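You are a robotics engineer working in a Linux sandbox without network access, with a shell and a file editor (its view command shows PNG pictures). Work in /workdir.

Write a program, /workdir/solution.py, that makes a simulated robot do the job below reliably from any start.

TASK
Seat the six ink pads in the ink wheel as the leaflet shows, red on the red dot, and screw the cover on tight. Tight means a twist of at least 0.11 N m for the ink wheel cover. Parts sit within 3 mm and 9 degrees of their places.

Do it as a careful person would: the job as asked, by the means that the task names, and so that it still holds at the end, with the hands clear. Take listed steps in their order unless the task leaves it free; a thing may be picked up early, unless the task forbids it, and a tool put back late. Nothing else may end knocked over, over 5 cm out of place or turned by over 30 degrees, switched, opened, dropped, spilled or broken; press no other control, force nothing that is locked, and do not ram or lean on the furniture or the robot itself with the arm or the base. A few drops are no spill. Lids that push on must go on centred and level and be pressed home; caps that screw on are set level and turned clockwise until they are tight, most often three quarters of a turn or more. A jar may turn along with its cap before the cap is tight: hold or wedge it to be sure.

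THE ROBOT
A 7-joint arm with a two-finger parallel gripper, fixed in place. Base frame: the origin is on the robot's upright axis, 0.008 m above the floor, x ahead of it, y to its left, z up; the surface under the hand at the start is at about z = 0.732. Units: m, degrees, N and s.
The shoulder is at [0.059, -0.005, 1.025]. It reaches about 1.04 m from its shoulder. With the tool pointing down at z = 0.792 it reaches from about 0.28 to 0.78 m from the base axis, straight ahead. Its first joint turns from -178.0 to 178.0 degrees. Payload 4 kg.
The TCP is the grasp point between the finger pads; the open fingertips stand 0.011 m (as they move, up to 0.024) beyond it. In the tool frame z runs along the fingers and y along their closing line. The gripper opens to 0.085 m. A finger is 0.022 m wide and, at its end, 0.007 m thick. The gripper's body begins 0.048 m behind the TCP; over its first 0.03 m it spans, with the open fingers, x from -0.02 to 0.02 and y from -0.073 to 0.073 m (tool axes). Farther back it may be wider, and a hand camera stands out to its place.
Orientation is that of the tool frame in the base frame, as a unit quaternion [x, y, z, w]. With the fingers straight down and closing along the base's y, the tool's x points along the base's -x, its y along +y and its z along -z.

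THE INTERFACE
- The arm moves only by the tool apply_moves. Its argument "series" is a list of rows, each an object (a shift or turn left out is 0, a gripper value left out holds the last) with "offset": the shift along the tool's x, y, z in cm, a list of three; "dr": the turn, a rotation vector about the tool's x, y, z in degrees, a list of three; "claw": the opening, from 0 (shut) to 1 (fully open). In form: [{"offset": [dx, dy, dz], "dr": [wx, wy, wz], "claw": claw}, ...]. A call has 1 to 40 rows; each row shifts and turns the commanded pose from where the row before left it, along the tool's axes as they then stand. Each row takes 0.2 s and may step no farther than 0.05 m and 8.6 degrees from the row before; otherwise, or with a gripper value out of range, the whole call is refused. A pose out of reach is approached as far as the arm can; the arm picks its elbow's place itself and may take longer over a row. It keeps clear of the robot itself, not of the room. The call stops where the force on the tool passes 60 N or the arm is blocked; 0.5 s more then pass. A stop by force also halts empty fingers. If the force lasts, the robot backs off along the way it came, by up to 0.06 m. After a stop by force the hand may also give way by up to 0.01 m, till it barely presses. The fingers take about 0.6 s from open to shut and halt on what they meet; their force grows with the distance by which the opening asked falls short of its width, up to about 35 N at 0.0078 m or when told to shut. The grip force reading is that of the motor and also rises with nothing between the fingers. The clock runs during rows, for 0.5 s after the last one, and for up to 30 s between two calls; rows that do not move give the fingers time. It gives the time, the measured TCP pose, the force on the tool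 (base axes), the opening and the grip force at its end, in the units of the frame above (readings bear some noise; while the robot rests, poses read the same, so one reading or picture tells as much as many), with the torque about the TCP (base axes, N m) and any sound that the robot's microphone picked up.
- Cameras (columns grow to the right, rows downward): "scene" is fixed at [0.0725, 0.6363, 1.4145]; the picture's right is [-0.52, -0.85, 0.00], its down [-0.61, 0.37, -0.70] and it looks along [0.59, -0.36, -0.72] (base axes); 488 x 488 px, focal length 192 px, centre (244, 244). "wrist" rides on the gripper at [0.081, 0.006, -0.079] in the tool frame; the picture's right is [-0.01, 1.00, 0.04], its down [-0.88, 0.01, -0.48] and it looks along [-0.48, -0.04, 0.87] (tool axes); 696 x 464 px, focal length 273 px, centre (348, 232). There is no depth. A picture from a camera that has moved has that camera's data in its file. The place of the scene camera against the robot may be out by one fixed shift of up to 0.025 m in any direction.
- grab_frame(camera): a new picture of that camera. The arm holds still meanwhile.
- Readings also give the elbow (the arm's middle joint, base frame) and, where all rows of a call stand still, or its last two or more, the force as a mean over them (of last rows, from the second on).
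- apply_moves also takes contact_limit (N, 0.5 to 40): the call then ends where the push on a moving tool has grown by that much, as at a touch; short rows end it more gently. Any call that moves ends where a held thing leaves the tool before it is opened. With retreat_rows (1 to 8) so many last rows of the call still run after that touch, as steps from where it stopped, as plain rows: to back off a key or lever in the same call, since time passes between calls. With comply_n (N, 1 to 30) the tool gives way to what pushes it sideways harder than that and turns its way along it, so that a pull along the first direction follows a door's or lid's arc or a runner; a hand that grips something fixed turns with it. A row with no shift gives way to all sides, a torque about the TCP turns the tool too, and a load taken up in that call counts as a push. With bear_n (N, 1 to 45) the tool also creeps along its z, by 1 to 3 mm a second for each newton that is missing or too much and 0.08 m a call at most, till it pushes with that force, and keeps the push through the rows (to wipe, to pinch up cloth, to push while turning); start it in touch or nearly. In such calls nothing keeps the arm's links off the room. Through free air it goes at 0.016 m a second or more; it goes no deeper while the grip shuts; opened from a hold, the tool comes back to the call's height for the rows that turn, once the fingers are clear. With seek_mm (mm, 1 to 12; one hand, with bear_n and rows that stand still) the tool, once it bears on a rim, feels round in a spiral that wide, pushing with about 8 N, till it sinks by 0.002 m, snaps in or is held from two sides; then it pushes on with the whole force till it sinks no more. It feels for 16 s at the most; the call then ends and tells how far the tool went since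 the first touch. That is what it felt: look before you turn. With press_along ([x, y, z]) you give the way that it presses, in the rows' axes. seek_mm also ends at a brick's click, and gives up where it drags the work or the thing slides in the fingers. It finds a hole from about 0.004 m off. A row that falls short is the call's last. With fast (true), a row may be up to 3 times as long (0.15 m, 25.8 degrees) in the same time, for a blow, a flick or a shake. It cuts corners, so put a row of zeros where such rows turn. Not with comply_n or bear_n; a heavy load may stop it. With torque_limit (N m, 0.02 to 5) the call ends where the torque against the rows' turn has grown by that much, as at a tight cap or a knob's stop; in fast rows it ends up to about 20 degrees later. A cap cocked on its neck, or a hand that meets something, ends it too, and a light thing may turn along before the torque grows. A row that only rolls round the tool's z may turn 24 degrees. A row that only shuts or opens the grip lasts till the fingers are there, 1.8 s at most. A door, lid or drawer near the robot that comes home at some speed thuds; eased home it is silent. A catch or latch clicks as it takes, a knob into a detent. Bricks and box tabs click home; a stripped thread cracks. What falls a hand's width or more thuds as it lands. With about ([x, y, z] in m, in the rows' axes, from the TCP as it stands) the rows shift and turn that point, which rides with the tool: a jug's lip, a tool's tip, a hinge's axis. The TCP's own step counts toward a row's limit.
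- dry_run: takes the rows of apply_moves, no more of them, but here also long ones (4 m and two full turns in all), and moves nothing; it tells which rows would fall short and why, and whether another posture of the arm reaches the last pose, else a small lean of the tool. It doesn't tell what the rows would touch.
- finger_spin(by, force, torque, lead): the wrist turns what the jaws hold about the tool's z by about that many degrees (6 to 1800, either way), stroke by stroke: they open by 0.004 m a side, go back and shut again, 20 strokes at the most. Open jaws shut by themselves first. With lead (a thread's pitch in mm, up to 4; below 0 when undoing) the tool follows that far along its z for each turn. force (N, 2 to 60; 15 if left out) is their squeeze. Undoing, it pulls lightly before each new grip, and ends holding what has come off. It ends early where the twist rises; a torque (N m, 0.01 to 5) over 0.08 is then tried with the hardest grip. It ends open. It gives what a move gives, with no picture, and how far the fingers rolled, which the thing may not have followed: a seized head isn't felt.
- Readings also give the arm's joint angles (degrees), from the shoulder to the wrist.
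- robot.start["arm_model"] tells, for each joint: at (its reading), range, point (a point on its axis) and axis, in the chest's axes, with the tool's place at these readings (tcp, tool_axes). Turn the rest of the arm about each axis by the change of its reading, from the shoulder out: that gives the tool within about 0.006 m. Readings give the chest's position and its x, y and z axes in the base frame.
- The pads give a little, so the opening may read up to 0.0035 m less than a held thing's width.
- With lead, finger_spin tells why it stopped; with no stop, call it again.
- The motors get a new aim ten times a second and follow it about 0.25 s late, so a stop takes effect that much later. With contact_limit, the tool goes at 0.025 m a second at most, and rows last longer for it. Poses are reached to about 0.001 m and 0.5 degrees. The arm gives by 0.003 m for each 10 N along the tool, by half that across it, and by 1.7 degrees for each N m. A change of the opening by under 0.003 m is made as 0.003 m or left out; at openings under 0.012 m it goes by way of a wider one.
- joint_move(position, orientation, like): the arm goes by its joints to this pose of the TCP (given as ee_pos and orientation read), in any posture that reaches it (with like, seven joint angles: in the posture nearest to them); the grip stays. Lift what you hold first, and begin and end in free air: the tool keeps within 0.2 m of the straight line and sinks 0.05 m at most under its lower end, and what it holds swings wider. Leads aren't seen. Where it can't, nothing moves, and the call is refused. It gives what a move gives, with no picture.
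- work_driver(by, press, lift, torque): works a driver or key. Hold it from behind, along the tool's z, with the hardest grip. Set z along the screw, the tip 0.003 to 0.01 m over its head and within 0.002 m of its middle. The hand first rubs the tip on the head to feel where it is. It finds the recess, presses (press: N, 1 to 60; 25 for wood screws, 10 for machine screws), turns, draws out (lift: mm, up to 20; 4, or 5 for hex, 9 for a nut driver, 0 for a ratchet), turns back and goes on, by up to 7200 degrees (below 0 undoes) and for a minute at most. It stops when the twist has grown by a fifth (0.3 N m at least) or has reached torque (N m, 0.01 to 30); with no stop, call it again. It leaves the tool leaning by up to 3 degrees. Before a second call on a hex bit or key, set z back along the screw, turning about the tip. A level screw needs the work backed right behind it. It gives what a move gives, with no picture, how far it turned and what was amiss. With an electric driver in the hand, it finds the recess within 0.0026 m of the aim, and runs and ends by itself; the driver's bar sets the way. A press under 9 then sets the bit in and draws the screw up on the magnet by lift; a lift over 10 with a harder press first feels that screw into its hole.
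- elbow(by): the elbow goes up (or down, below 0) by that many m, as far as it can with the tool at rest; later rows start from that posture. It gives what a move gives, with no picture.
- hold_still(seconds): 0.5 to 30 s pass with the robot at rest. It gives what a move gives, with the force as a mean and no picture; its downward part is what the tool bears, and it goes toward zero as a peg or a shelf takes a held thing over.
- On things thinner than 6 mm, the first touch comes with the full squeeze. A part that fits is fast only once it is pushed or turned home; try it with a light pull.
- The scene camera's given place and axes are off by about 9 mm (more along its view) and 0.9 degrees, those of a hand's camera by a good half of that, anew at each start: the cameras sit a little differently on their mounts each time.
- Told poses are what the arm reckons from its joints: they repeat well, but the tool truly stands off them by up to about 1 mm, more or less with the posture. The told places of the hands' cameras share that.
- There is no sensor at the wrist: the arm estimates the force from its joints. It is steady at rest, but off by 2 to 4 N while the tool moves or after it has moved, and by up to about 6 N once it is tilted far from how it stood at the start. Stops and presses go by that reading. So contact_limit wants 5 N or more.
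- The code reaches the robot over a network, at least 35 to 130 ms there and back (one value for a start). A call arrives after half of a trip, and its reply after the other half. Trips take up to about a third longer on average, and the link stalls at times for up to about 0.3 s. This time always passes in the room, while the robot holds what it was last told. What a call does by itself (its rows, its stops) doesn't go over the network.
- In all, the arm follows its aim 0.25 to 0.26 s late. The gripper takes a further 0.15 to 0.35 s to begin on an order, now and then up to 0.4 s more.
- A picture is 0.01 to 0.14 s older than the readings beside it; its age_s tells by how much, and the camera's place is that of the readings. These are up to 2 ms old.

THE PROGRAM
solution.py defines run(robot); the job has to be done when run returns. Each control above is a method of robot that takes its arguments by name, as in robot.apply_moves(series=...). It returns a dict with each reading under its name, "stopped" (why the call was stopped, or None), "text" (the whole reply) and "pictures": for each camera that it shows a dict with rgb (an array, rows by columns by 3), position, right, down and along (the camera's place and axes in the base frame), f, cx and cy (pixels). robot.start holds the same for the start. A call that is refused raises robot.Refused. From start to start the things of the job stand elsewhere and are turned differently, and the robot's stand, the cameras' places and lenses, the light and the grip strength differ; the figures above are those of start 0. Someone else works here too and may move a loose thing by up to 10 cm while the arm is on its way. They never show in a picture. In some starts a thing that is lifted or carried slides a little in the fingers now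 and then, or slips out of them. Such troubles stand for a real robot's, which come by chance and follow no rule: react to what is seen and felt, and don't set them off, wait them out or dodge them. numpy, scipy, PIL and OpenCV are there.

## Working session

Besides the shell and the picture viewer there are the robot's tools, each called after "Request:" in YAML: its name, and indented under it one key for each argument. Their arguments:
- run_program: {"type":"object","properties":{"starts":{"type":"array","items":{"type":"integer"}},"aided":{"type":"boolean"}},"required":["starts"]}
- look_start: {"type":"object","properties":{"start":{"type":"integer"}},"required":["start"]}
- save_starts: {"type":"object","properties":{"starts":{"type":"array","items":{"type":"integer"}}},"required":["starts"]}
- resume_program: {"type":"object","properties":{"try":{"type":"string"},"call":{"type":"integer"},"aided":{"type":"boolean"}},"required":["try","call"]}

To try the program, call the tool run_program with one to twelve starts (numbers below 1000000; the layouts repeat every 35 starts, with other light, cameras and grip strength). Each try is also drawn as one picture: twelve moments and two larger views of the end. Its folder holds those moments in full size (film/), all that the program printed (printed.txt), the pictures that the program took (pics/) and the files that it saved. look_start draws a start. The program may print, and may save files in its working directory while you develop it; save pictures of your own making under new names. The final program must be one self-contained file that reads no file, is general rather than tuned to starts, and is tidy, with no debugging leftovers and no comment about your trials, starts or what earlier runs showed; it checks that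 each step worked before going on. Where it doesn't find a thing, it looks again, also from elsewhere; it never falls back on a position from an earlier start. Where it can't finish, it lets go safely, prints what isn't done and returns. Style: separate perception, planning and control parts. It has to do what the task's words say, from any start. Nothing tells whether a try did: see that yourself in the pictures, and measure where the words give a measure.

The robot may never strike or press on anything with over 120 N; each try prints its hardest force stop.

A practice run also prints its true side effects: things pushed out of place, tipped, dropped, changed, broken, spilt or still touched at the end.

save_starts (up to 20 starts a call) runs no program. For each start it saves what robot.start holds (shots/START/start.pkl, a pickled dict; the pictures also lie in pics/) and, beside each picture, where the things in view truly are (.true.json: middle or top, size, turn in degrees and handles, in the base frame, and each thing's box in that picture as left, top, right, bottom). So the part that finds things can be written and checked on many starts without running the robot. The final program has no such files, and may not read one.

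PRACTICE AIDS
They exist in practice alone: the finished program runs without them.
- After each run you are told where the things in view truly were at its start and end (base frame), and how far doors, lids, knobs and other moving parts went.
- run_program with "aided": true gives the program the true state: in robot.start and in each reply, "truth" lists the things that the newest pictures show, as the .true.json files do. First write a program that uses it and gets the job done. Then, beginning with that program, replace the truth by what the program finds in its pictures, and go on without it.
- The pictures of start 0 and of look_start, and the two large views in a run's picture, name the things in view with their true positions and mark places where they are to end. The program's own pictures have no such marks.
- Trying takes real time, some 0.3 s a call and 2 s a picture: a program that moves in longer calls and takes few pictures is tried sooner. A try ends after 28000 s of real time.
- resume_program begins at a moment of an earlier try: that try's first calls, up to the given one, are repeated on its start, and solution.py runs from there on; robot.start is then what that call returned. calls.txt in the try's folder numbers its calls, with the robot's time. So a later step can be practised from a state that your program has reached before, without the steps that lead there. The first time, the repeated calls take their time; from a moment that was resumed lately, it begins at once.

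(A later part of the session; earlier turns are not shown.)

Request:
run_program:
  starts: [221,222,223,224,225,226,227,228,229,230,231,232]
  aided: false

```text
start 221: the program ran to its end; ended at 553 s after 279 calls; force stops 0; side effects: none; picture: runs/037_start221/film.png
truly, at the start (base frame, m): ink wheel base middle [0.604, 0.207, 0.769], turned -101.0 degrees; petal ink pad middle [0.576, -0.037, 0.755], turned 122.0 degrees; petal ink pad middle [0.732, 0.087, 0.756], turned 104.0 degrees; petal ink pad middle [0.461, 0.188, 0.752], turned 114.0 degrees; petal ink pad middle [0.573, 0.092, 0.758], turned 172.0 degrees; petal ink pad middle [0.466, 0.055, 0.755], turned -18.0 degrees; petal ink pad middle [0.763, -0.04, 0.752], turned -107.0 degrees; ink wheel cover middle [0.632, 0.402, 0.771], turned 74.0 degrees; project board middle [0.605, 0.232, 0.745], turned -92.0 degrees; letter o block middle [0.503, -0.099, 0.764], turned -88.0 degrees; letter k block middle [0.56, -0.101, 0.764], turned -99.0 degrees; letter e block middle [0.616, -0.103, 0.764], turned -90.0 degrees; letter t block middle [0.501, -0.151, 0.764], turned -83.0 degrees; heart block middle [0.558, -0.153, 0.764], turned -95.0 degrees; letter y block middle [0.614, -0.155, 0.764], turned -86.0 degrees; thumb nut middle [0.674, -0.143, 0.754], turned 88.0 degrees
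truly, at the end (base frame, m): ink wheel base middle [0.604, 0.207, 0.769], turned -101.0 degrees; petal ink pad middle [0.649, 0.199, 0.769], turned -101.0 degrees; petal ink pad middle [0.619, 0.163, 0.769], turned -161.0 degrees; petal ink pad middle [0.574, 0.172, 0.769], turned 139.0 degrees; petal ink pad middle [0.559, 0.216, 0.769], turned 79.0 degrees; petal ink pad middle [0.589, 0.251, 0.769], turned 20.0 degrees; petal ink pad middle [0.635, 0.242, 0.769], turned -41.0 degrees; ink wheel cover middle [0.604, 0.207, 0.782], turned -103.0 degrees; project board middle [0.606, 0.232, 0.745], turned -92.0 degrees; ink wheel leaflet middle [0.886, 0.23, 0.881], turned -93.0 degrees; letter k block middle [0.56, -0.101, 0.764], turned -99.0 degrees; letter e block middle [0.616, -0.103, 0.764], turned -90.0 degrees; letter o block middle [0.503, -0.099, 0.764], turned -88.0 degrees; thumb nut middle [0.674, -0.143, 0.754], turned 88.0 degrees; heart block middle [0.558, -0.153, 0.764], turned -95.0 degrees; letter y block middle [0.614, -0.155, 0.764], turned -86.0 degrees
Done: clockwise from the red dot sit red, orange, yellow, purple, blue, green, and the cover is tight.

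start 222: the program ran to its end; ended at 584 s after 294 calls; force stops 0; side effects: none; picture: runs/037_start222/film.png
truly, at the start (base frame, m): ink wheel base middle [0.282, -0.59, 0.773], turned 180.0 degrees; petal ink pad middle [0.062, -0.517, 0.762], turned 64.0 degrees; petal ink pad middle [0.17, -0.689, 0.762], turned 83.0 degrees; petal ink pad middle [0.129, -0.54, 0.762], turned 158.0 degrees; petal ink pad middle [0.026, -0.627, 0.762], turned 3.0 degrees; petal ink pad middle [0.158, -0.471, 0.762], turned 15.0 degrees; petal ink pad middle [0.055, -0.561, 0.762], turned 143.0 degrees; ink wheel cover middle [0.532, -0.578, 0.775], turned 160.0 degrees; project board middle [0.308, -0.581, 0.749], turned 177.0 degrees
truly, at the end (base frame, m): ink wheel base middle [0.282, -0.59, 0.773], turned 180.0 degrees; petal ink pad middle [0.283, -0.636, 0.773], turned -180.0 degrees; petal ink pad middle [0.242, -0.614, 0.773], turned 120.0 degrees; petal ink pad middle [0.242, -0.567, 0.773], turned 60.0 degrees; petal ink pad middle [0.282, -0.544, 0.773], turned 0.0 degrees; petal ink pad middle [0.323, -0.568, 0.773], turned -60.0 degrees; petal ink pad middle [0.323, -0.613, 0.773], turned -120.0 degrees; ink wheel cover middle [0.282, -0.59, 0.787], turned -123.0 degrees; project board middle [0.308, -0.581, 0.749], turned 177.0 degrees; ink wheel leaflet middle [0.295, -0.849, 0.888], turned 177.0 degrees; letter k block middle [-0.017, -0.531, 0.768], turned 170.0 degrees; letter e block middle [-0.02, -0.589, 0.768], turned 179.0 degrees; letter o block middle [-0.015, -0.473, 0.768], turned -179.0 degrees; heart block middle [-0.071, -0.529, 0.768], turned 174.0 degrees; letter y block middle [-0.073, -0.587, 0.768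], turned -177.0 degrees; thumb nut middle [-0.062, -0.649, 0.759], turned -3.0 degrees
Done: clockwise from the red dot sit red, orange, yellow, green, purple, blue, and the cover is tight.

start 223: the program ran to its end; ended at 571 s after 300 calls; force stops 0; side effects: none; picture: runs/037_start223/film.png
truly, at the start (base frame, m): ink wheel base middle [0.609, 0.132, 0.771], turned -92.0 degrees; petal ink pad middle [0.598, -0.077, 0.759], turned 156.0 degrees; petal ink pad middle [0.774, -0.137, 0.752], turned -30.0 degrees; petal ink pad middle [0.517, -0.089, 0.759], turned 46.0 degrees; petal ink pad middle [0.499, 0.176, 0.759], turned -33.0 degrees; petal ink pad middle [0.666, -0.177, 0.759], turned 110.0 degrees; petal ink pad middle [0.622, -0.015, 0.759], turned 31.0 degrees; ink wheel cover middle [0.664, 0.373, 0.773], turned -17.0 degrees; project board middle [0.624, 0.146, 0.745], turned -96.0 degrees; letter o block middle [0.497, -0.17, 0.764], turned -92.0 degrees; letter k block middle [0.555, -0.176, 0.764], turned -103.0 degrees
truly, at the end (base frame, m): ink wheel base middle [0.609, 0.132, 0.771], turned -92.0 degrees; petal ink pad middle [0.662, 0.129, 0.771], turned -92.0 degrees; petal ink pad middle [0.633, 0.085, 0.771], turned -153.0 degrees; petal ink pad middle [0.58, 0.087, 0.771], turned 148.0 degrees; petal ink pad middle [0.556, 0.133, 0.771], turned 88.0 degrees; petal ink pad middle [0.585, 0.179, 0.771], turned 28.0 degrees; petal ink pad middle [0.638, 0.176, 0.771], turned -32.0 degrees; ink wheel cover middle [0.609, 0.132, 0.786], turned 107.0 degrees; project board middle [0.624, 0.146, 0.745], turned -96.0 degrees; ink wheel leaflet middle [0.898, 0.154, 0.865], turned -100.0 degrees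; letter k block middle [0.555, -0.176, 0.764], turned -103.0 degrees; letter e block middle [0.612, -0.182, 0.764], turned -94.0 degrees; letter o block middle [0.497, -0.17, 0.764], turned -92.0 degrees; heart block middle [0.549, -0.229, 0.764], turned -99.0 degrees; letter y block middle [0.607, -0.235, 0.764], turned -90.0 degrees; letter t block middle [0.491, -0.223, 0.764], turned -87.0 degrees
Trying again to seat the red pad: the red pad is not where it was.
Done: clockwise from the red dot sit red, orange, yellow, blue, green, purple, and the cover is tight.

start 224: the program ran to its end; ended at 542 s after 272 calls; force stops 0; side effects: none; picture: runs/037_start224/film.png
truly, at the start (base frame, m): ink wheel base middle [0.658, 0.23, 0.778], turned -72.0 degrees; petal ink pad middle [0.663, -0.008, 0.765], turned 102.0 degrees; petal ink pad middle [0.843, -0.001, 0.758], turned -30.0 degrees; petal ink pad middle [0.421, 0.033, 0.758], turned -31.0 degrees; petal ink pad middle [0.733, 0.058, 0.765], turned -103.0 degrees; petal ink pad middle [0.679, 0.056, 0.765], turned -109.0 degrees; petal ink pad middle [0.491, 0.189, 0.758], turned -86.0 degrees; ink wheel cover middle [0.627, 0.445, 0.779], turned -143.0 degrees; letter o block middle [0.585, -0.092, 0.77], turned -80.0 degrees; letter k block middle [0.644, -0.085, 0.77], turned -91.0 degrees; project board middle [0.643, 0.239, 0.751], turned -84.0 degrees; letter t block middle [0.591, -0.146, 0.77], turned -75.0 degrees; heart block middle [0.65, -0.139, 0.77], turned -87.0 degrees; letter e block middle [0.703, -0.079, 0.77], turned -82.0 degrees
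truly, at the end (base frame, m): ink wheel base middle [0.658, 0.23, 0.778], turned -72.0 degrees; petal ink pad middle [0.708, 0.247, 0.778], turned -72.0 degrees; petal ink pad middle [0.696, 0.195, 0.778], turned -133.0 degrees; petal ink pad middle [0.647, 0.179, 0.778], turned 169.0 degrees; petal ink pad middle [0.607, 0.214, 0.778], turned 109.0 degrees; petal ink pad middle [0.619, 0.265, 0.778], turned 48.0 degrees; petal ink pad middle [0.669, 0.282, 0.778], turned -12.0 degrees; ink wheel cover middle [0.658, 0.23, 0.793], turned -56.0 degrees; project board middle [0.643, 0.239, 0.751], turned -84.0 degrees; ink wheel leaflet middle [0.905, 0.308, 0.879], turned -83.0 degrees; letter k block middle [0.644, -0.085, 0.77], turned -91.0 degrees; letter e block middle [0.703, -0.079, 0.77], turned -82.0 degrees; letter o block middle [0.585, -0.092, 0.77], turned -80.0 degrees; heart block middle [0.65, -0.139, 0.77], turned -87.0 degrees; letter y block middle [0.709, -0.133, 0.77], turned -78.0 degrees; thumb nut middle [0.769, -0.111, 0.76], turned 96.0 degrees
Done: clockwise from the red dot sit red, orange, yellow, green, purple, blue, and the cover is tight.

start 225: the program ran to its end; ended at 639 s after 318 calls; force stops 0; side effects: none; picture: runs/037_start225/film.png
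truly, at the start (base frame, m): ink wheel base middle [0.608, 0.301, 0.771], turned -84.0 degrees; petal ink pad middle [0.775, 0.227, 0.755], turned -11.0 degrees; petal ink pad middle [0.703, 0.007, 0.756], turned -32.0 degrees; petal ink pad middle [0.475, 0.03, 0.753], turned -127.0 degrees; petal ink pad middle [0.465, 0.319, 0.753], turned 25.0 degrees; petal ink pad middle [0.748, 0.12, 0.759], turned 24.0 degrees; petal ink pad middle [0.632, 0.174, 0.759], turned 145.0 degrees; ink wheel cover middle [0.625, 0.525, 0.773], turned 62.0 degrees; letter o block middle [0.544, -0.042, 0.764], turned -84.0 degrees; letter k block middle [0.599, -0.041, 0.764], turned -95.0 degrees; letter t block middle [0.545, -0.093, 0.764], turned -79.0 degrees; heart block middle [0.601, -0.092, 0.764], turned -91.0 degrees; letter e block middle [0.655, -0.039, 0.764], turned -86.0 degrees; letter y block middle [0.656, -0.09, 0.764], turned -82.0 degrees; thumb nut middle [0.714, -0.075, 0.754], turned 92.0 degrees; project board middle [0.633, 0.315, 0.746], turned -86.0 degrees
truly, at the end (base frame, m): ink wheel base middle [0.607, 0.301, 0.771], turned -84.0 degrees; petal ink pad middle [0.658, 0.306, 0.771], turned -84.0 degrees; petal ink pad middle [0.637, 0.26, 0.771], turned -144.0 degrees; petal ink pad middle [0.587, 0.255, 0.771], turned 155.0 degrees; petal ink pad middle [0.557, 0.296, 0.771], turned 96.0 degrees; petal ink pad middle [0.578, 0.341, 0.771], turned 36.0 degrees; petal ink pad middle [0.628, 0.347, 0.771], turned -24.0 degrees; ink wheel cover middle [0.607, 0.301, 0.786], turned -171.0 degrees; project board middle [0.633, 0.315, 0.746], turned -86.0 degrees; ink wheel leaflet middle [0.914, 0.279, 0.879], turned -87.0 degrees; letter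 k block middle [0.599, -0.041, 0.764], turned -95.0 degrees; letter e block middle [0.655, -0.039, 0.764], turned -86.0 degrees; letter o block middle [0.544, -0.042, 0.764], turned -84.0 degrees; heart block middle [0.601, -0.092, 0.764], turned -91.0 degrees; thumb nut middle [0.714, -0.075, 0.754], turned 92.0 degrees; letter y block middle [0.656, -0.09, 0.764], turned -82.0 degrees
Done: clockwise from the red dot sit red, orange, yellow, blue, purple, green, and the cover is tight.

start 226: the program ran to its end; ended at 557 s after 267 calls; force stops 0; side effects: none; picture: runs/037_start226/film.png
truly, at the start (base frame, m): ink wheel base middle [0.193, -0.569, 0.776], turned -166.0 degrees; petal ink pad middle [-0.074, -0.654, 0.763], turned 168.0 degrees; petal ink pad middle [-0.01, -0.682, 0.763], turned 144.0 degrees; petal ink pad middle [-0.052, -0.551, 0.763], turned -29.0 degrees; petal ink pad middle [0.082, -0.666, 0.763], turned -15.0 degrees; petal ink pad middle [0.092, -0.454, 0.763], turned 81.0 degrees; petal ink pad middle [0.043, -0.511, 0.763], turned -86.0 degrees; ink wheel cover middle [0.383, -0.566, 0.777], turned -159.0 degrees; letter t block middle [-0.226, -0.463, 0.768], turned -173.0 degrees; letter o block middle [-0.173, -0.464, 0.768], turned -178.0 degrees; heart block middle [-0.227, -0.521, 0.768], turned 175.0 degrees; letter k block middle [-0.175, -0.522, 0.768], turned 171.0 degrees; letter y block middle [-0.229, -0.578, 0.768], turned -176.0 degrees; letter e block middle [-0.176, -0.579, 0.768], turned -180.0 degrees; type holder middle [-0.405, -0.506, 0.77], turned 178.0 degrees; project board middle [-0.406, -0.549, 0.749], turned 178.0 degrees
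truly, at the end (base frame, m): ink wheel base middle [0.193, -0.569, 0.776], turned -166.0 degrees; petal ink pad middle [0.206, -0.619, 0.776], turned -166.0 degrees; petal ink pad middle [0.156, -0.605, 0.776], turned 134.0 degrees; petal ink pad middle [0.143, -0.554, 0.776], turned 75.0 degrees; petal ink pad middle [0.18, -0.518, 0.776], turned 14.0 degrees; petal ink pad middle [0.23, -0.532, 0.776], turned -45.0 degrees; petal ink pad middle [0.243, -0.583, 0.776], turned -104.0 degrees; ink wheel cover middle [0.193, -0.569, 0.791], turned -57.0 degrees; project board middle [0.18, -0.578, 0.749], turned 175.0 degrees; ink wheel leaflet middle [0.169, -0.834, 0.869], turned 177.0 degrees; letter k block middle [-0.175, -0.522, 0.768], turned 171.0 degrees; letter e block middle [-0.176, -0.579, 0.768], turned -180.0 degrees; letter o block middle [-0.173, -0.464, 0.768], turned -178.0 degrees; heart block middle [-0.227, -0.521, 0.768], turned 175.0 degrees; thumb nut middle [-0.216, -0.639, 0.758], turned -2.0 degrees; letter y block middle [-0.229, -0.578, 0.768], turned -176.0 degrees
Done: clockwise from the red dot sit red, orange, yellow, purple, green, blue, and the cover is tight.

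start 227: the program ran to its end; ended at 616 s after 299 calls; force stops 0; side effects: none; picture: runs/037_start227/film.png
truly, at the start (base frame, m): ink wheel base middle [0.37, -0.589, 0.776], turned 163.0 degrees; petal ink pad middle [0.133, -0.572, 0.76], turned -4.0 degrees; petal ink pad middle [0.122, -0.688, 0.761], turned -9.0 degrees; petal ink pad middle [0.288, -0.35, 0.756], turned -127.0 degrees; petal ink pad middle [0.216, -0.587, 0.763], turned 109.0 degrees; petal ink pad middle [0.219, -0.667, 0.763], turned -95.0 degrees; petal ink pad middle [0.369, -0.468, 0.763], turned 85.0 degrees; ink wheel cover middle [0.633, -0.591, 0.777], turned 117.0 degrees; project board middle [0.409, -0.576, 0.749], turned 179.0 degrees
truly, at the end (base frame, m): ink wheel base middle [0.37, -0.589, 0.776], turned 163.0 degrees; petal ink pad middle [0.355, -0.639, 0.776], turned 163.0 degrees; petal ink pad middle [0.32, -0.601, 0.776], turned 102.0 degrees; petal ink pad middle [0.335, -0.551, 0.776], turned 43.0 degrees; petal ink pad middle [0.386, -0.54, 0.776], turned -17.0 degrees; petal ink pad middle [0.421, -0.578, 0.776], turned -77.0 degrees; petal ink pad middle [0.406, -0.627, 0.776], turned -138.0 degrees; ink wheel cover middle [0.37, -0.589, 0.791], turned -114.0 degrees; project board middle [0.409, -0.576, 0.749], turned 179.0 degrees; ink wheel leaflet middle [0.405, -0.86, 0.881], turned -179.0 degrees; letter k block middle [0.081, -0.539, 0.768], turned 172.0 degrees; letter e block middle [0.081, -0.597, 0.768], turned -179.0 degrees; letter o block middle [0.082, -0.481, 0.768], turned -177.0 degrees; heart block middle [0.028, -0.539, 0.768], turned 176.0 degrees; letter y block middle [0.028, -0.596, 0.768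], turned -175.0 degrees; thumb nut middle [0.041, -0.657, 0.759], turned -1.0 degrees
Done: clockwise from the red dot sit red, orange, yellow, green, purple, blue, and the cover is tight.

start 228: the program ran to its end; ended at 662 s after 327 calls; force stops 0; side effects: none; picture: runs/037_start228/film.png
truly, at the start (base frame, m): ink wheel base middle [0.601, 0.185, 0.78], turned -103.0 degrees; petal ink pad middle [0.601, 0.024, 0.767], turned -159.0 degrees; petal ink pad middle [0.651, -0.122, 0.764], turned -82.0 degrees; petal ink pad middle [0.479, -0.032, 0.763], turned -49.0 degrees; petal ink pad middle [0.732, 0.156, 0.767], turned 71.0 degrees; petal ink pad middle [0.38, -0.037, 0.76], turned 138.0 degrees; petal ink pad middle [0.723, -0.083, 0.765], turned -103.0 degrees; ink wheel cover middle [0.581, 0.384, 0.781], turned 0.0 degrees; letter t block middle [0.538, -0.228, 0.772], turned -77.0 degrees; letter o block middle [0.534, -0.177, 0.772], turned -82.0 degrees; heart block middle [0.594, -0.224, 0.772], turned -89.0 degrees; type holder middle [0.597, -0.396, 0.773], turned -86.0 degrees; letter k block middle [0.59, -0.173, 0.772], turned -93.0 degrees; letter y block middle [0.649, -0.22, 0.772], turned -80.0 degrees; project board middle [0.639, -0.393, 0.753], turned -86.0 degrees; letter e block middle [0.646, -0.168, 0.772], turned -84.0 degrees
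truly, at the end (base frame, m): ink wheel base middle [0.601, 0.185, 0.78], turned -103.0 degrees; petal ink pad middle [0.651, 0.173, 0.78], turned -103.0 degrees; petal ink pad middle [0.616, 0.134, 0.78], turned -163.0 degrees; petal ink pad middle [0.565, 0.147, 0.78], turned 137.0 degrees; petal ink pad middle [0.55, 0.197, 0.78], turned 77.0 degrees; petal ink pad middle [0.586, 0.235, 0.78], turned 16.0 degrees; petal ink pad middle [0.637, 0.223, 0.78], turned -44.0 degrees; ink wheel cover middle [0.601, 0.185, 0.795], turned -174.0 degrees; project board middle [0.608, 0.176, 0.753], turned -87.0 degrees; ink wheel leaflet middle [0.875, 0.165, 0.875], turned -90.0 degrees; letter k block middle [0.59, -0.173, 0.772], turned -93.0 degrees; letter o block middle [0.534, -0.177, 0.772], turned -82.0 degrees
Trying again to seat the red pad: the red pad is not where it was.
Done: clockwise from the red dot sit red, orange, yellow, purple, blue, green, and the cover is tight.

start 229: the program ran to its end; ended at 596 s after 285 calls; force stops 0; side effects: none; picture: runs/037_start229/film.png
truly, at the start (base frame, m): ink wheel base middle [0.591, 0.259, 0.776], turned -82.0 degrees; petal ink pad middle [0.582, -0.026, 0.761], turned 177.0 degrees; petal ink pad middle [0.736, 0.039, 0.761], turned 136.0 degrees; petal ink pad middle [0.479, 0.101, 0.764], turned -105.0 degrees; petal ink pad middle [0.612, 0.059, 0.764], turned -103.0 degrees; petal ink pad middle [0.425, 0.225, 0.758], turned 128.0 degrees; petal ink pad middle [0.678, -0.032, 0.764], turned -177.0 degrees; ink wheel cover middle [0.652, 0.423, 0.778], turned 83.0 degrees; project board middle [0.615, 0.254, 0.751], turned -94.0 degrees
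truly, at the end (base frame, m): ink wheel base middle [0.592, 0.259, 0.776], turned -82.0 degrees; petal ink pad middle [0.642, 0.266, 0.776], turned -82.0 degrees; petal ink pad middle [0.623, 0.219, 0.776], turned -141.0 degrees; petal ink pad middle [0.573, 0.213, 0.776], turned 157.0 degrees; petal ink pad middle [0.542, 0.252, 0.776], turned 99.0 degrees; petal ink pad middle [0.56, 0.299, 0.776], turned 37.0 degrees; petal ink pad middle [0.611, 0.306, 0.776], turned -21.0 degrees; ink wheel cover middle [0.592, 0.259, 0.791], turned 75.0 degrees; project board middle [0.616, 0.255, 0.751], turned -94.0 degrees; ink wheel leaflet middle [0.886, 0.237, 0.882], turned -95.0 degrees; letter k block middle [0.558, -0.074, 0.769], turned -101.0 degrees; letter o block middle [0.501, -0.07, 0.769], turned -90.0 degrees; letter e block middle [0.614, -0.078, 0.769], turned -92.0 degrees; heart block middle [0.554, -0.126, 0.769], turned -97.0 degrees; letter t block middle [0.497, -0.122, 0.769], turned -85.0 degrees; letter y block middle [0.611, -0.131, 0.769], turned -88.0 degrees
Done: clockwise from the red dot sit red, orange, yellow, purple, blue, green, and the cover is tight.

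start 230: the program ran to its end; ended at 862 s after 436 calls; force stops 0; side effects: none; picture: runs/037_start230/film.png
truly, at the start (base frame, m): ink wheel base middle [0.582, 0.257, 0.769], turned -110.0 degrees; petal ink pad middle [0.727, 0.139, 0.757], turned 100.0 degrees; petal ink pad middle [0.719, 0.192, 0.757], turned 164.0 degrees; petal ink pad middle [0.366, 0.071, 0.75], turned -136.0 degrees; petal ink pad middle [0.409, 0.252, 0.75], turned 153.0 degrees; petal ink pad middle [0.599, 0.064, 0.757], turned 179.0 degrees; petal ink pad middle [0.695, -0.036, 0.757], turned 114.0 degrees; ink wheel cover middle [0.63, 0.439, 0.771], turned -98.0 degrees; letter o block middle [0.506, -0.049, 0.762], turned -87.0 degrees; letter k block middle [0.564, -0.05, 0.762], turned -98.0 degrees; letter t block middle [0.505, -0.103, 0.762], turned -82.0 degrees; heart block middle [0.563, -0.103, 0.762], turned -94.0 degrees; letter e block middle [0.622, -0.051, 0.762], turned -89.0 degrees; letter y block middle [0.622, -0.104, 0.762], turned -85.0 degrees; thumb nut middle [0.683, -0.09, 0.752], turned 89.0 degrees; project board middle [0.602, 0.277, 0.743], turned -91.0 degrees
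truly, at the end (base frame, m): ink wheel base middle [0.583, 0.257, 0.769], turned -110.0 degrees; petal ink pad middle [0.631, 0.24, 0.769], turned -110.0 degrees; petal ink pad middle [0.592, 0.207, 0.769], turned -170.0 degrees; petal ink pad middle [0.544, 0.224, 0.769], turned 130.0 degrees; petal ink pad middle [0.534, 0.275, 0.769], turned 70.0 degrees; petal ink pad middle [0.574, 0.308, 0.769], turned 10.0 degrees; petal ink pad middle [0.623, 0.29, 0.769], turned -50.0 degrees; ink wheel cover middle [0.583, 0.257, 0.784], turned 1.0 degrees; project board middle [0.602, 0.277, 0.743], turned -91.0 degrees; ink wheel leaflet middle [0.874, 0.146, 0.863], turned -88.0 degrees
Trying again to seat the yellow pad: stopped in row 7: the held thing left the tool; the commanded pose is now the measured one.
Trying again to seat the purple pad: stopped in row 6: the held thing left the tool; the commanded pose is now the measured one.
Done: clockwise from the red dot sit red, orange, yellow, blue, purple, green, and the cover is tight.

start 231: the program ran to its end; ended at 671 s after 328 calls; force stops 0; side effects: none; picture: runs/037_start231/film.png
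truly, at the start (base frame, m): ink wheel base middle [0.364, -0.576, 0.763], turned 173.0 degrees; petal ink pad middle [0.16, -0.507, 0.751], turned -20.0 degrees; petal ink pad middle [0.079, -0.693, 0.751], turned 55.0 degrees; petal ink pad middle [0.264, -0.414, 0.745], turned 13.0 degrees; petal ink pad middle [0.158, -0.569, 0.751], turned 35.0 degrees; petal ink pad middle [0.315, -0.68, 0.751], turned -69.0 degrees; petal ink pad middle [0.112, -0.643, 0.751], turned 78.0 degrees; ink wheel cover middle [0.631, -0.612, 0.764], turned -109.0 degrees; letter o block middle [0.081, -0.476, 0.757], turned -178.0 degrees; letter k block middle [0.079, -0.535, 0.757], turned 171.0 degrees; letter t block middle [0.027, -0.474, 0.757], turned -173.0 degrees; heart block middle [0.025, -0.533, 0.757], turned 175.0 degrees; letter e block middle [0.077, -0.593, 0.757], turned -180.0 degrees; letter y block middle [0.023, -0.592, 0.757], turned -176.0 degrees; thumb nut middle [0.035, -0.654, 0.748], turned -2.0 degrees; project board middle [0.402, -0.58, 0.738], turned 178.0 degrees
truly, at the end (base frame, m): ink wheel base middle [0.364, -0.576, 0.763], turned 173.0 degrees; petal ink pad middle [0.359, -0.623, 0.763], turned 173.0 degrees; petal ink pad middle [0.321, -0.595, 0.763], turned 113.0 degrees; petal ink pad middle [0.326, -0.548, 0.763], turned 53.0 degrees; petal ink pad middle [0.37, -0.529, 0.763], turned -7.0 degrees; petal ink pad middle [0.408, -0.558, 0.763], turned -67.0 degrees; petal ink pad middle [0.401, -0.605, 0.763], turned -127.0 degrees; ink wheel cover middle [0.364, -0.576, 0.776], turned 75.0 degrees; project board middle [0.402, -0.58, 0.738], turned 178.0 degrees; ink wheel leaflet middle [0.356, -0.868, 0.86], turned -179.0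 degrees; letter e block middle [0.077, -0.593, 0.757], turned -180.0 degrees; letter t block middle [0.027, -0.474, 0.757], turned -173.0 degrees
Done: clockwise from the red dot sit red, orange, yellow, purple, blue, green, and the cover is tight.

start 232: the program ran to its end; ended at 555 s after 296 calls; force stops 0; side effects: none; picture: runs/037_start232/film.png
truly, at the start (base frame, m): ink wheel base middle [0.614, 0.322, 0.779], turned -109.0 degrees; petal ink pad middle [0.617, 0.062, 0.766], turned 163.0 degrees; petal ink pad middle [0.774, 0.16, 0.759], turned -174.0 degrees; petal ink pad middle [0.441, 0.108, 0.759], turned -146.0 degrees; petal ink pad middle [0.628, 0.148, 0.766], turned 106.0 degrees; petal ink pad middle [0.409, 0.268, 0.759], turned -4.0 degrees; petal ink pad middle [0.755, 0.077, 0.766], turned 106.0 degrees; ink wheel cover middle [0.618, 0.531, 0.78], turned 61.0 degrees
truly, at the end (base frame, m): ink wheel base middle [0.614, 0.322, 0.779], turned -109.0 degrees; petal ink pad middle [0.663, 0.306, 0.779], turned -108.0 degrees; petal ink pad middle [0.625, 0.271, 0.779], turned -168.0 degrees; petal ink pad middle [0.575, 0.288, 0.779], turned 132.0 degrees; petal ink pad middle [0.565, 0.339, 0.779], turned 71.0 degrees; petal ink pad middle [0.604, 0.373, 0.779], turned 11.0 degrees; petal ink pad middle [0.653, 0.356, 0.779], turned -48.0 degrees; ink wheel cover middle [0.614, 0.322, 0.794], turned 159.0 degrees; project board middle [0.625, 0.331, 0.752], turned -89.0 degrees; ink wheel leaflet middle [0.897, 0.348, 0.877], turned -89.0 degrees; letter k block middle [0.594, 0.009, 0.771], turned -96.0 degrees; letter e block middle [0.654, 0.01, 0.771], turned -87.0 degrees; letter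 o block middle [0.534, 0.009, 0.771], turned -85.0 degrees; heart block middle [0.595, -0.045, 0.771], turned -92.0 degrees; letter y block middle [0.655, -0.045, 0.771], turned -83.0 degrees; letter t block middle [0.535, -0.046, 0.771], turned -80.0 degrees
Done: clockwise from the red dot sit red, orange, yellow, purple, blue, green, and the cover is tight.
```

```bash
cd /workdir; python chk.py 037 221 222 223 224 225 226 227 228 229 230 231 232 && ls -la chk*.png; md5sum solution.py
```

```text
dict_keys(['position', 'right', 'down', 'along', 'f', 'cx', 'cy', 'age_s', 'rgb']) 76
-rw-r--r-- 1 agent agent 2219970 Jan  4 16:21 chk0.png
-rw-r--r-- 1 agent agent 2261520 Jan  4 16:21 chk1.png
d9d3882032f9a255f010018c08b15229  solution.py
```

View /workdir/chk0.png

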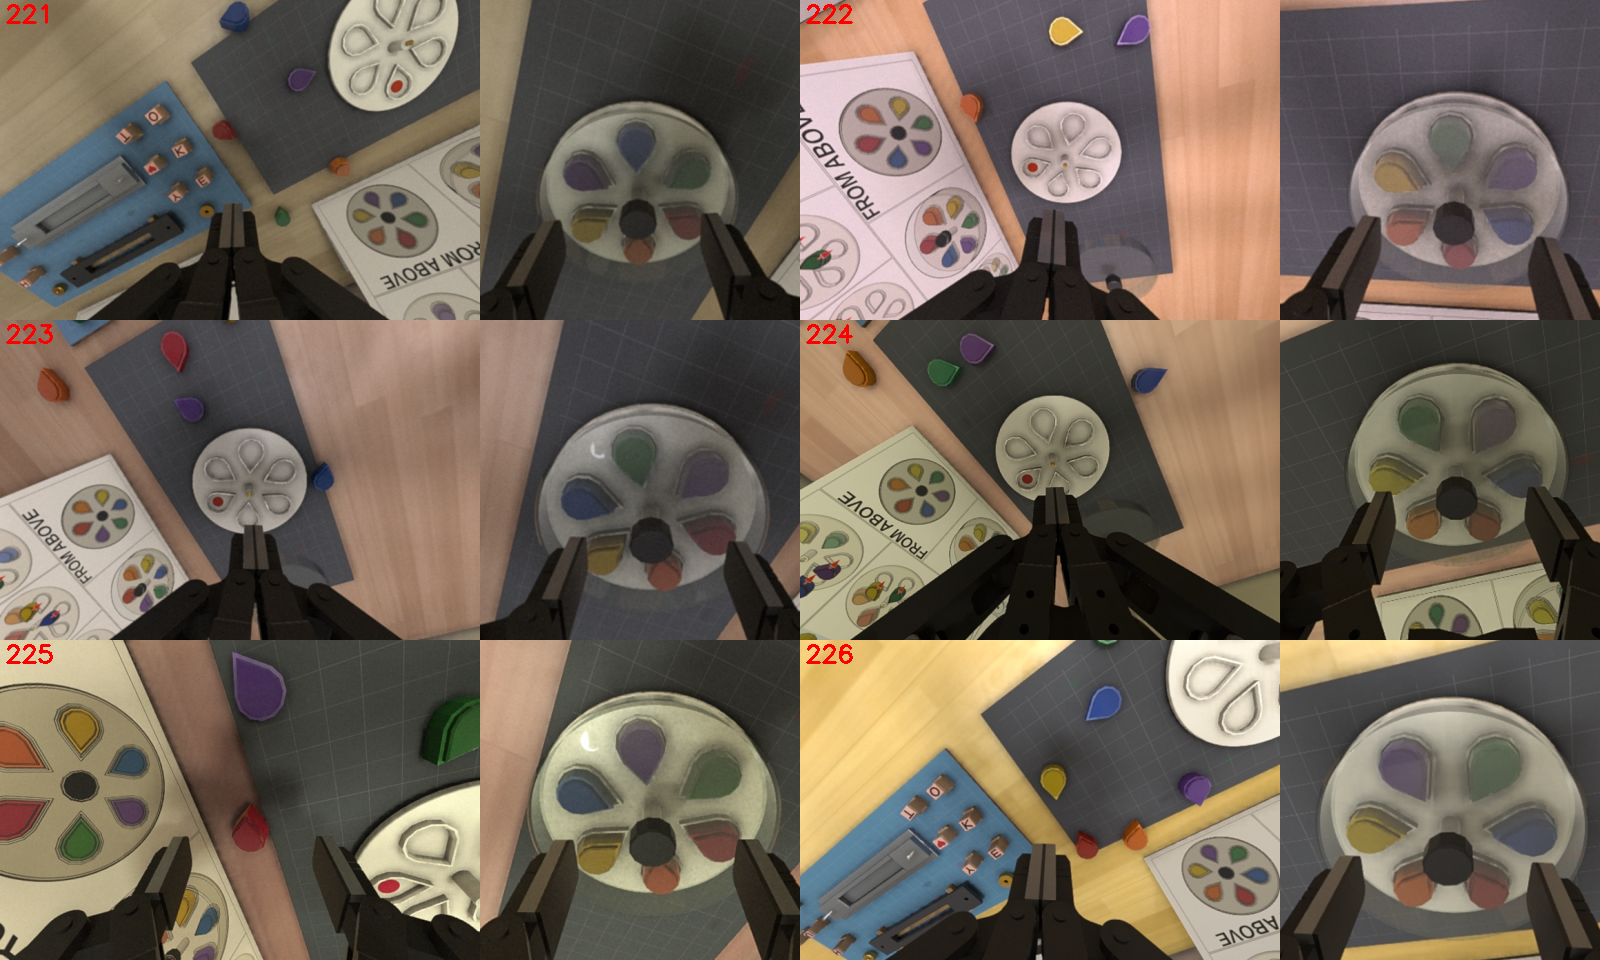

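View /workdir/chk1.png

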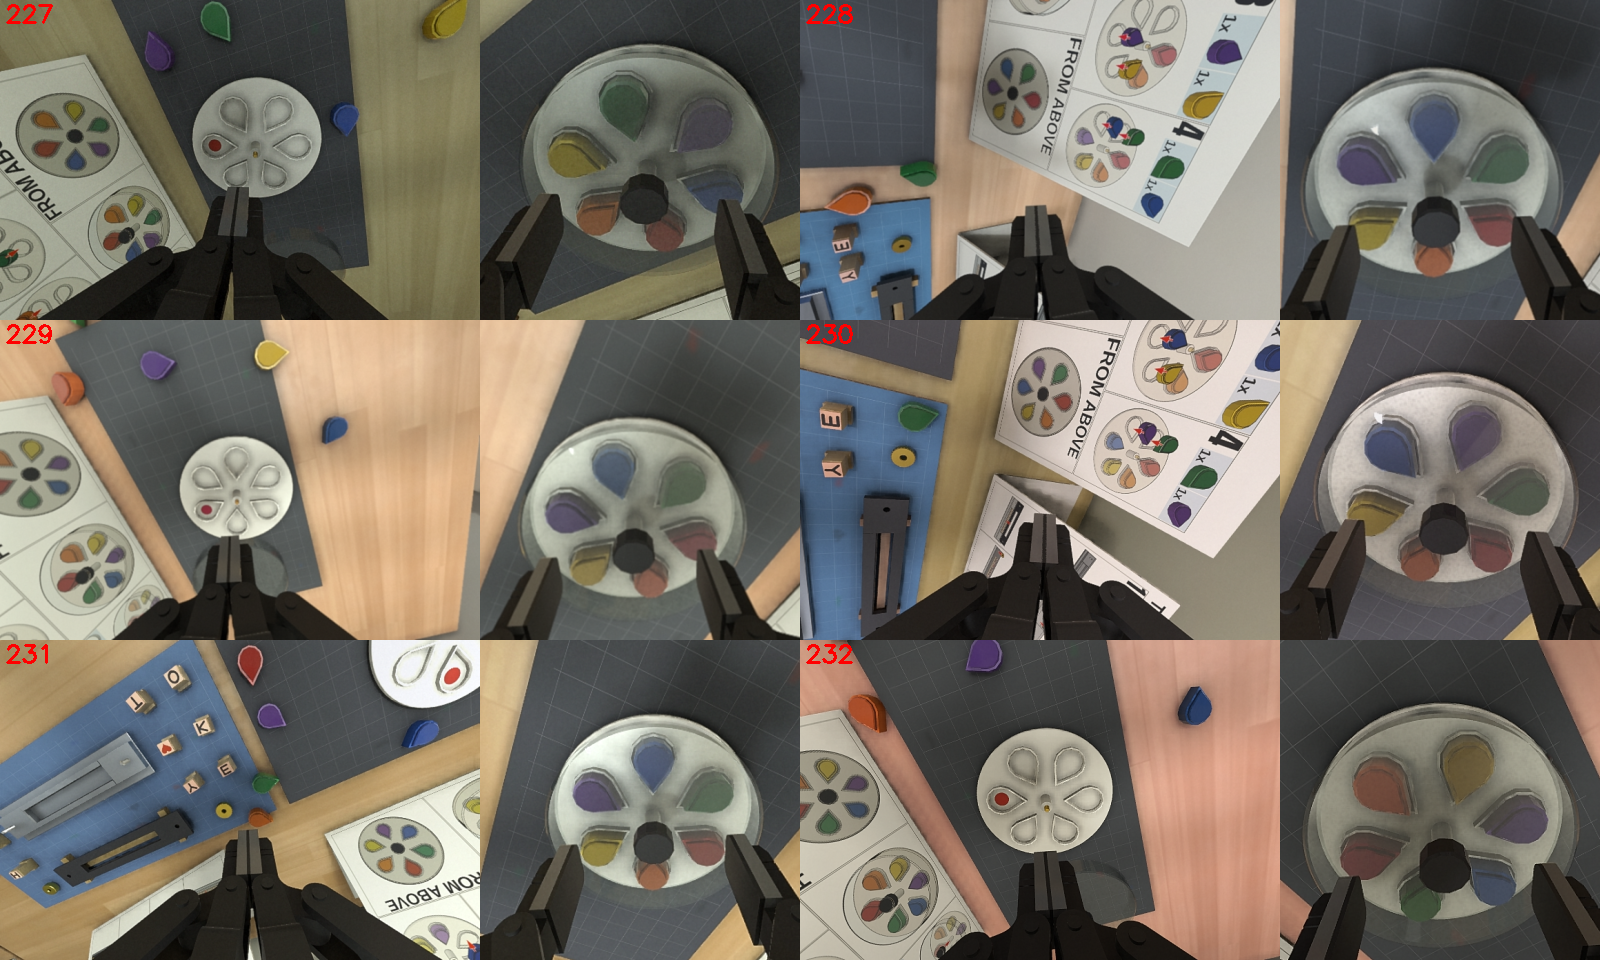

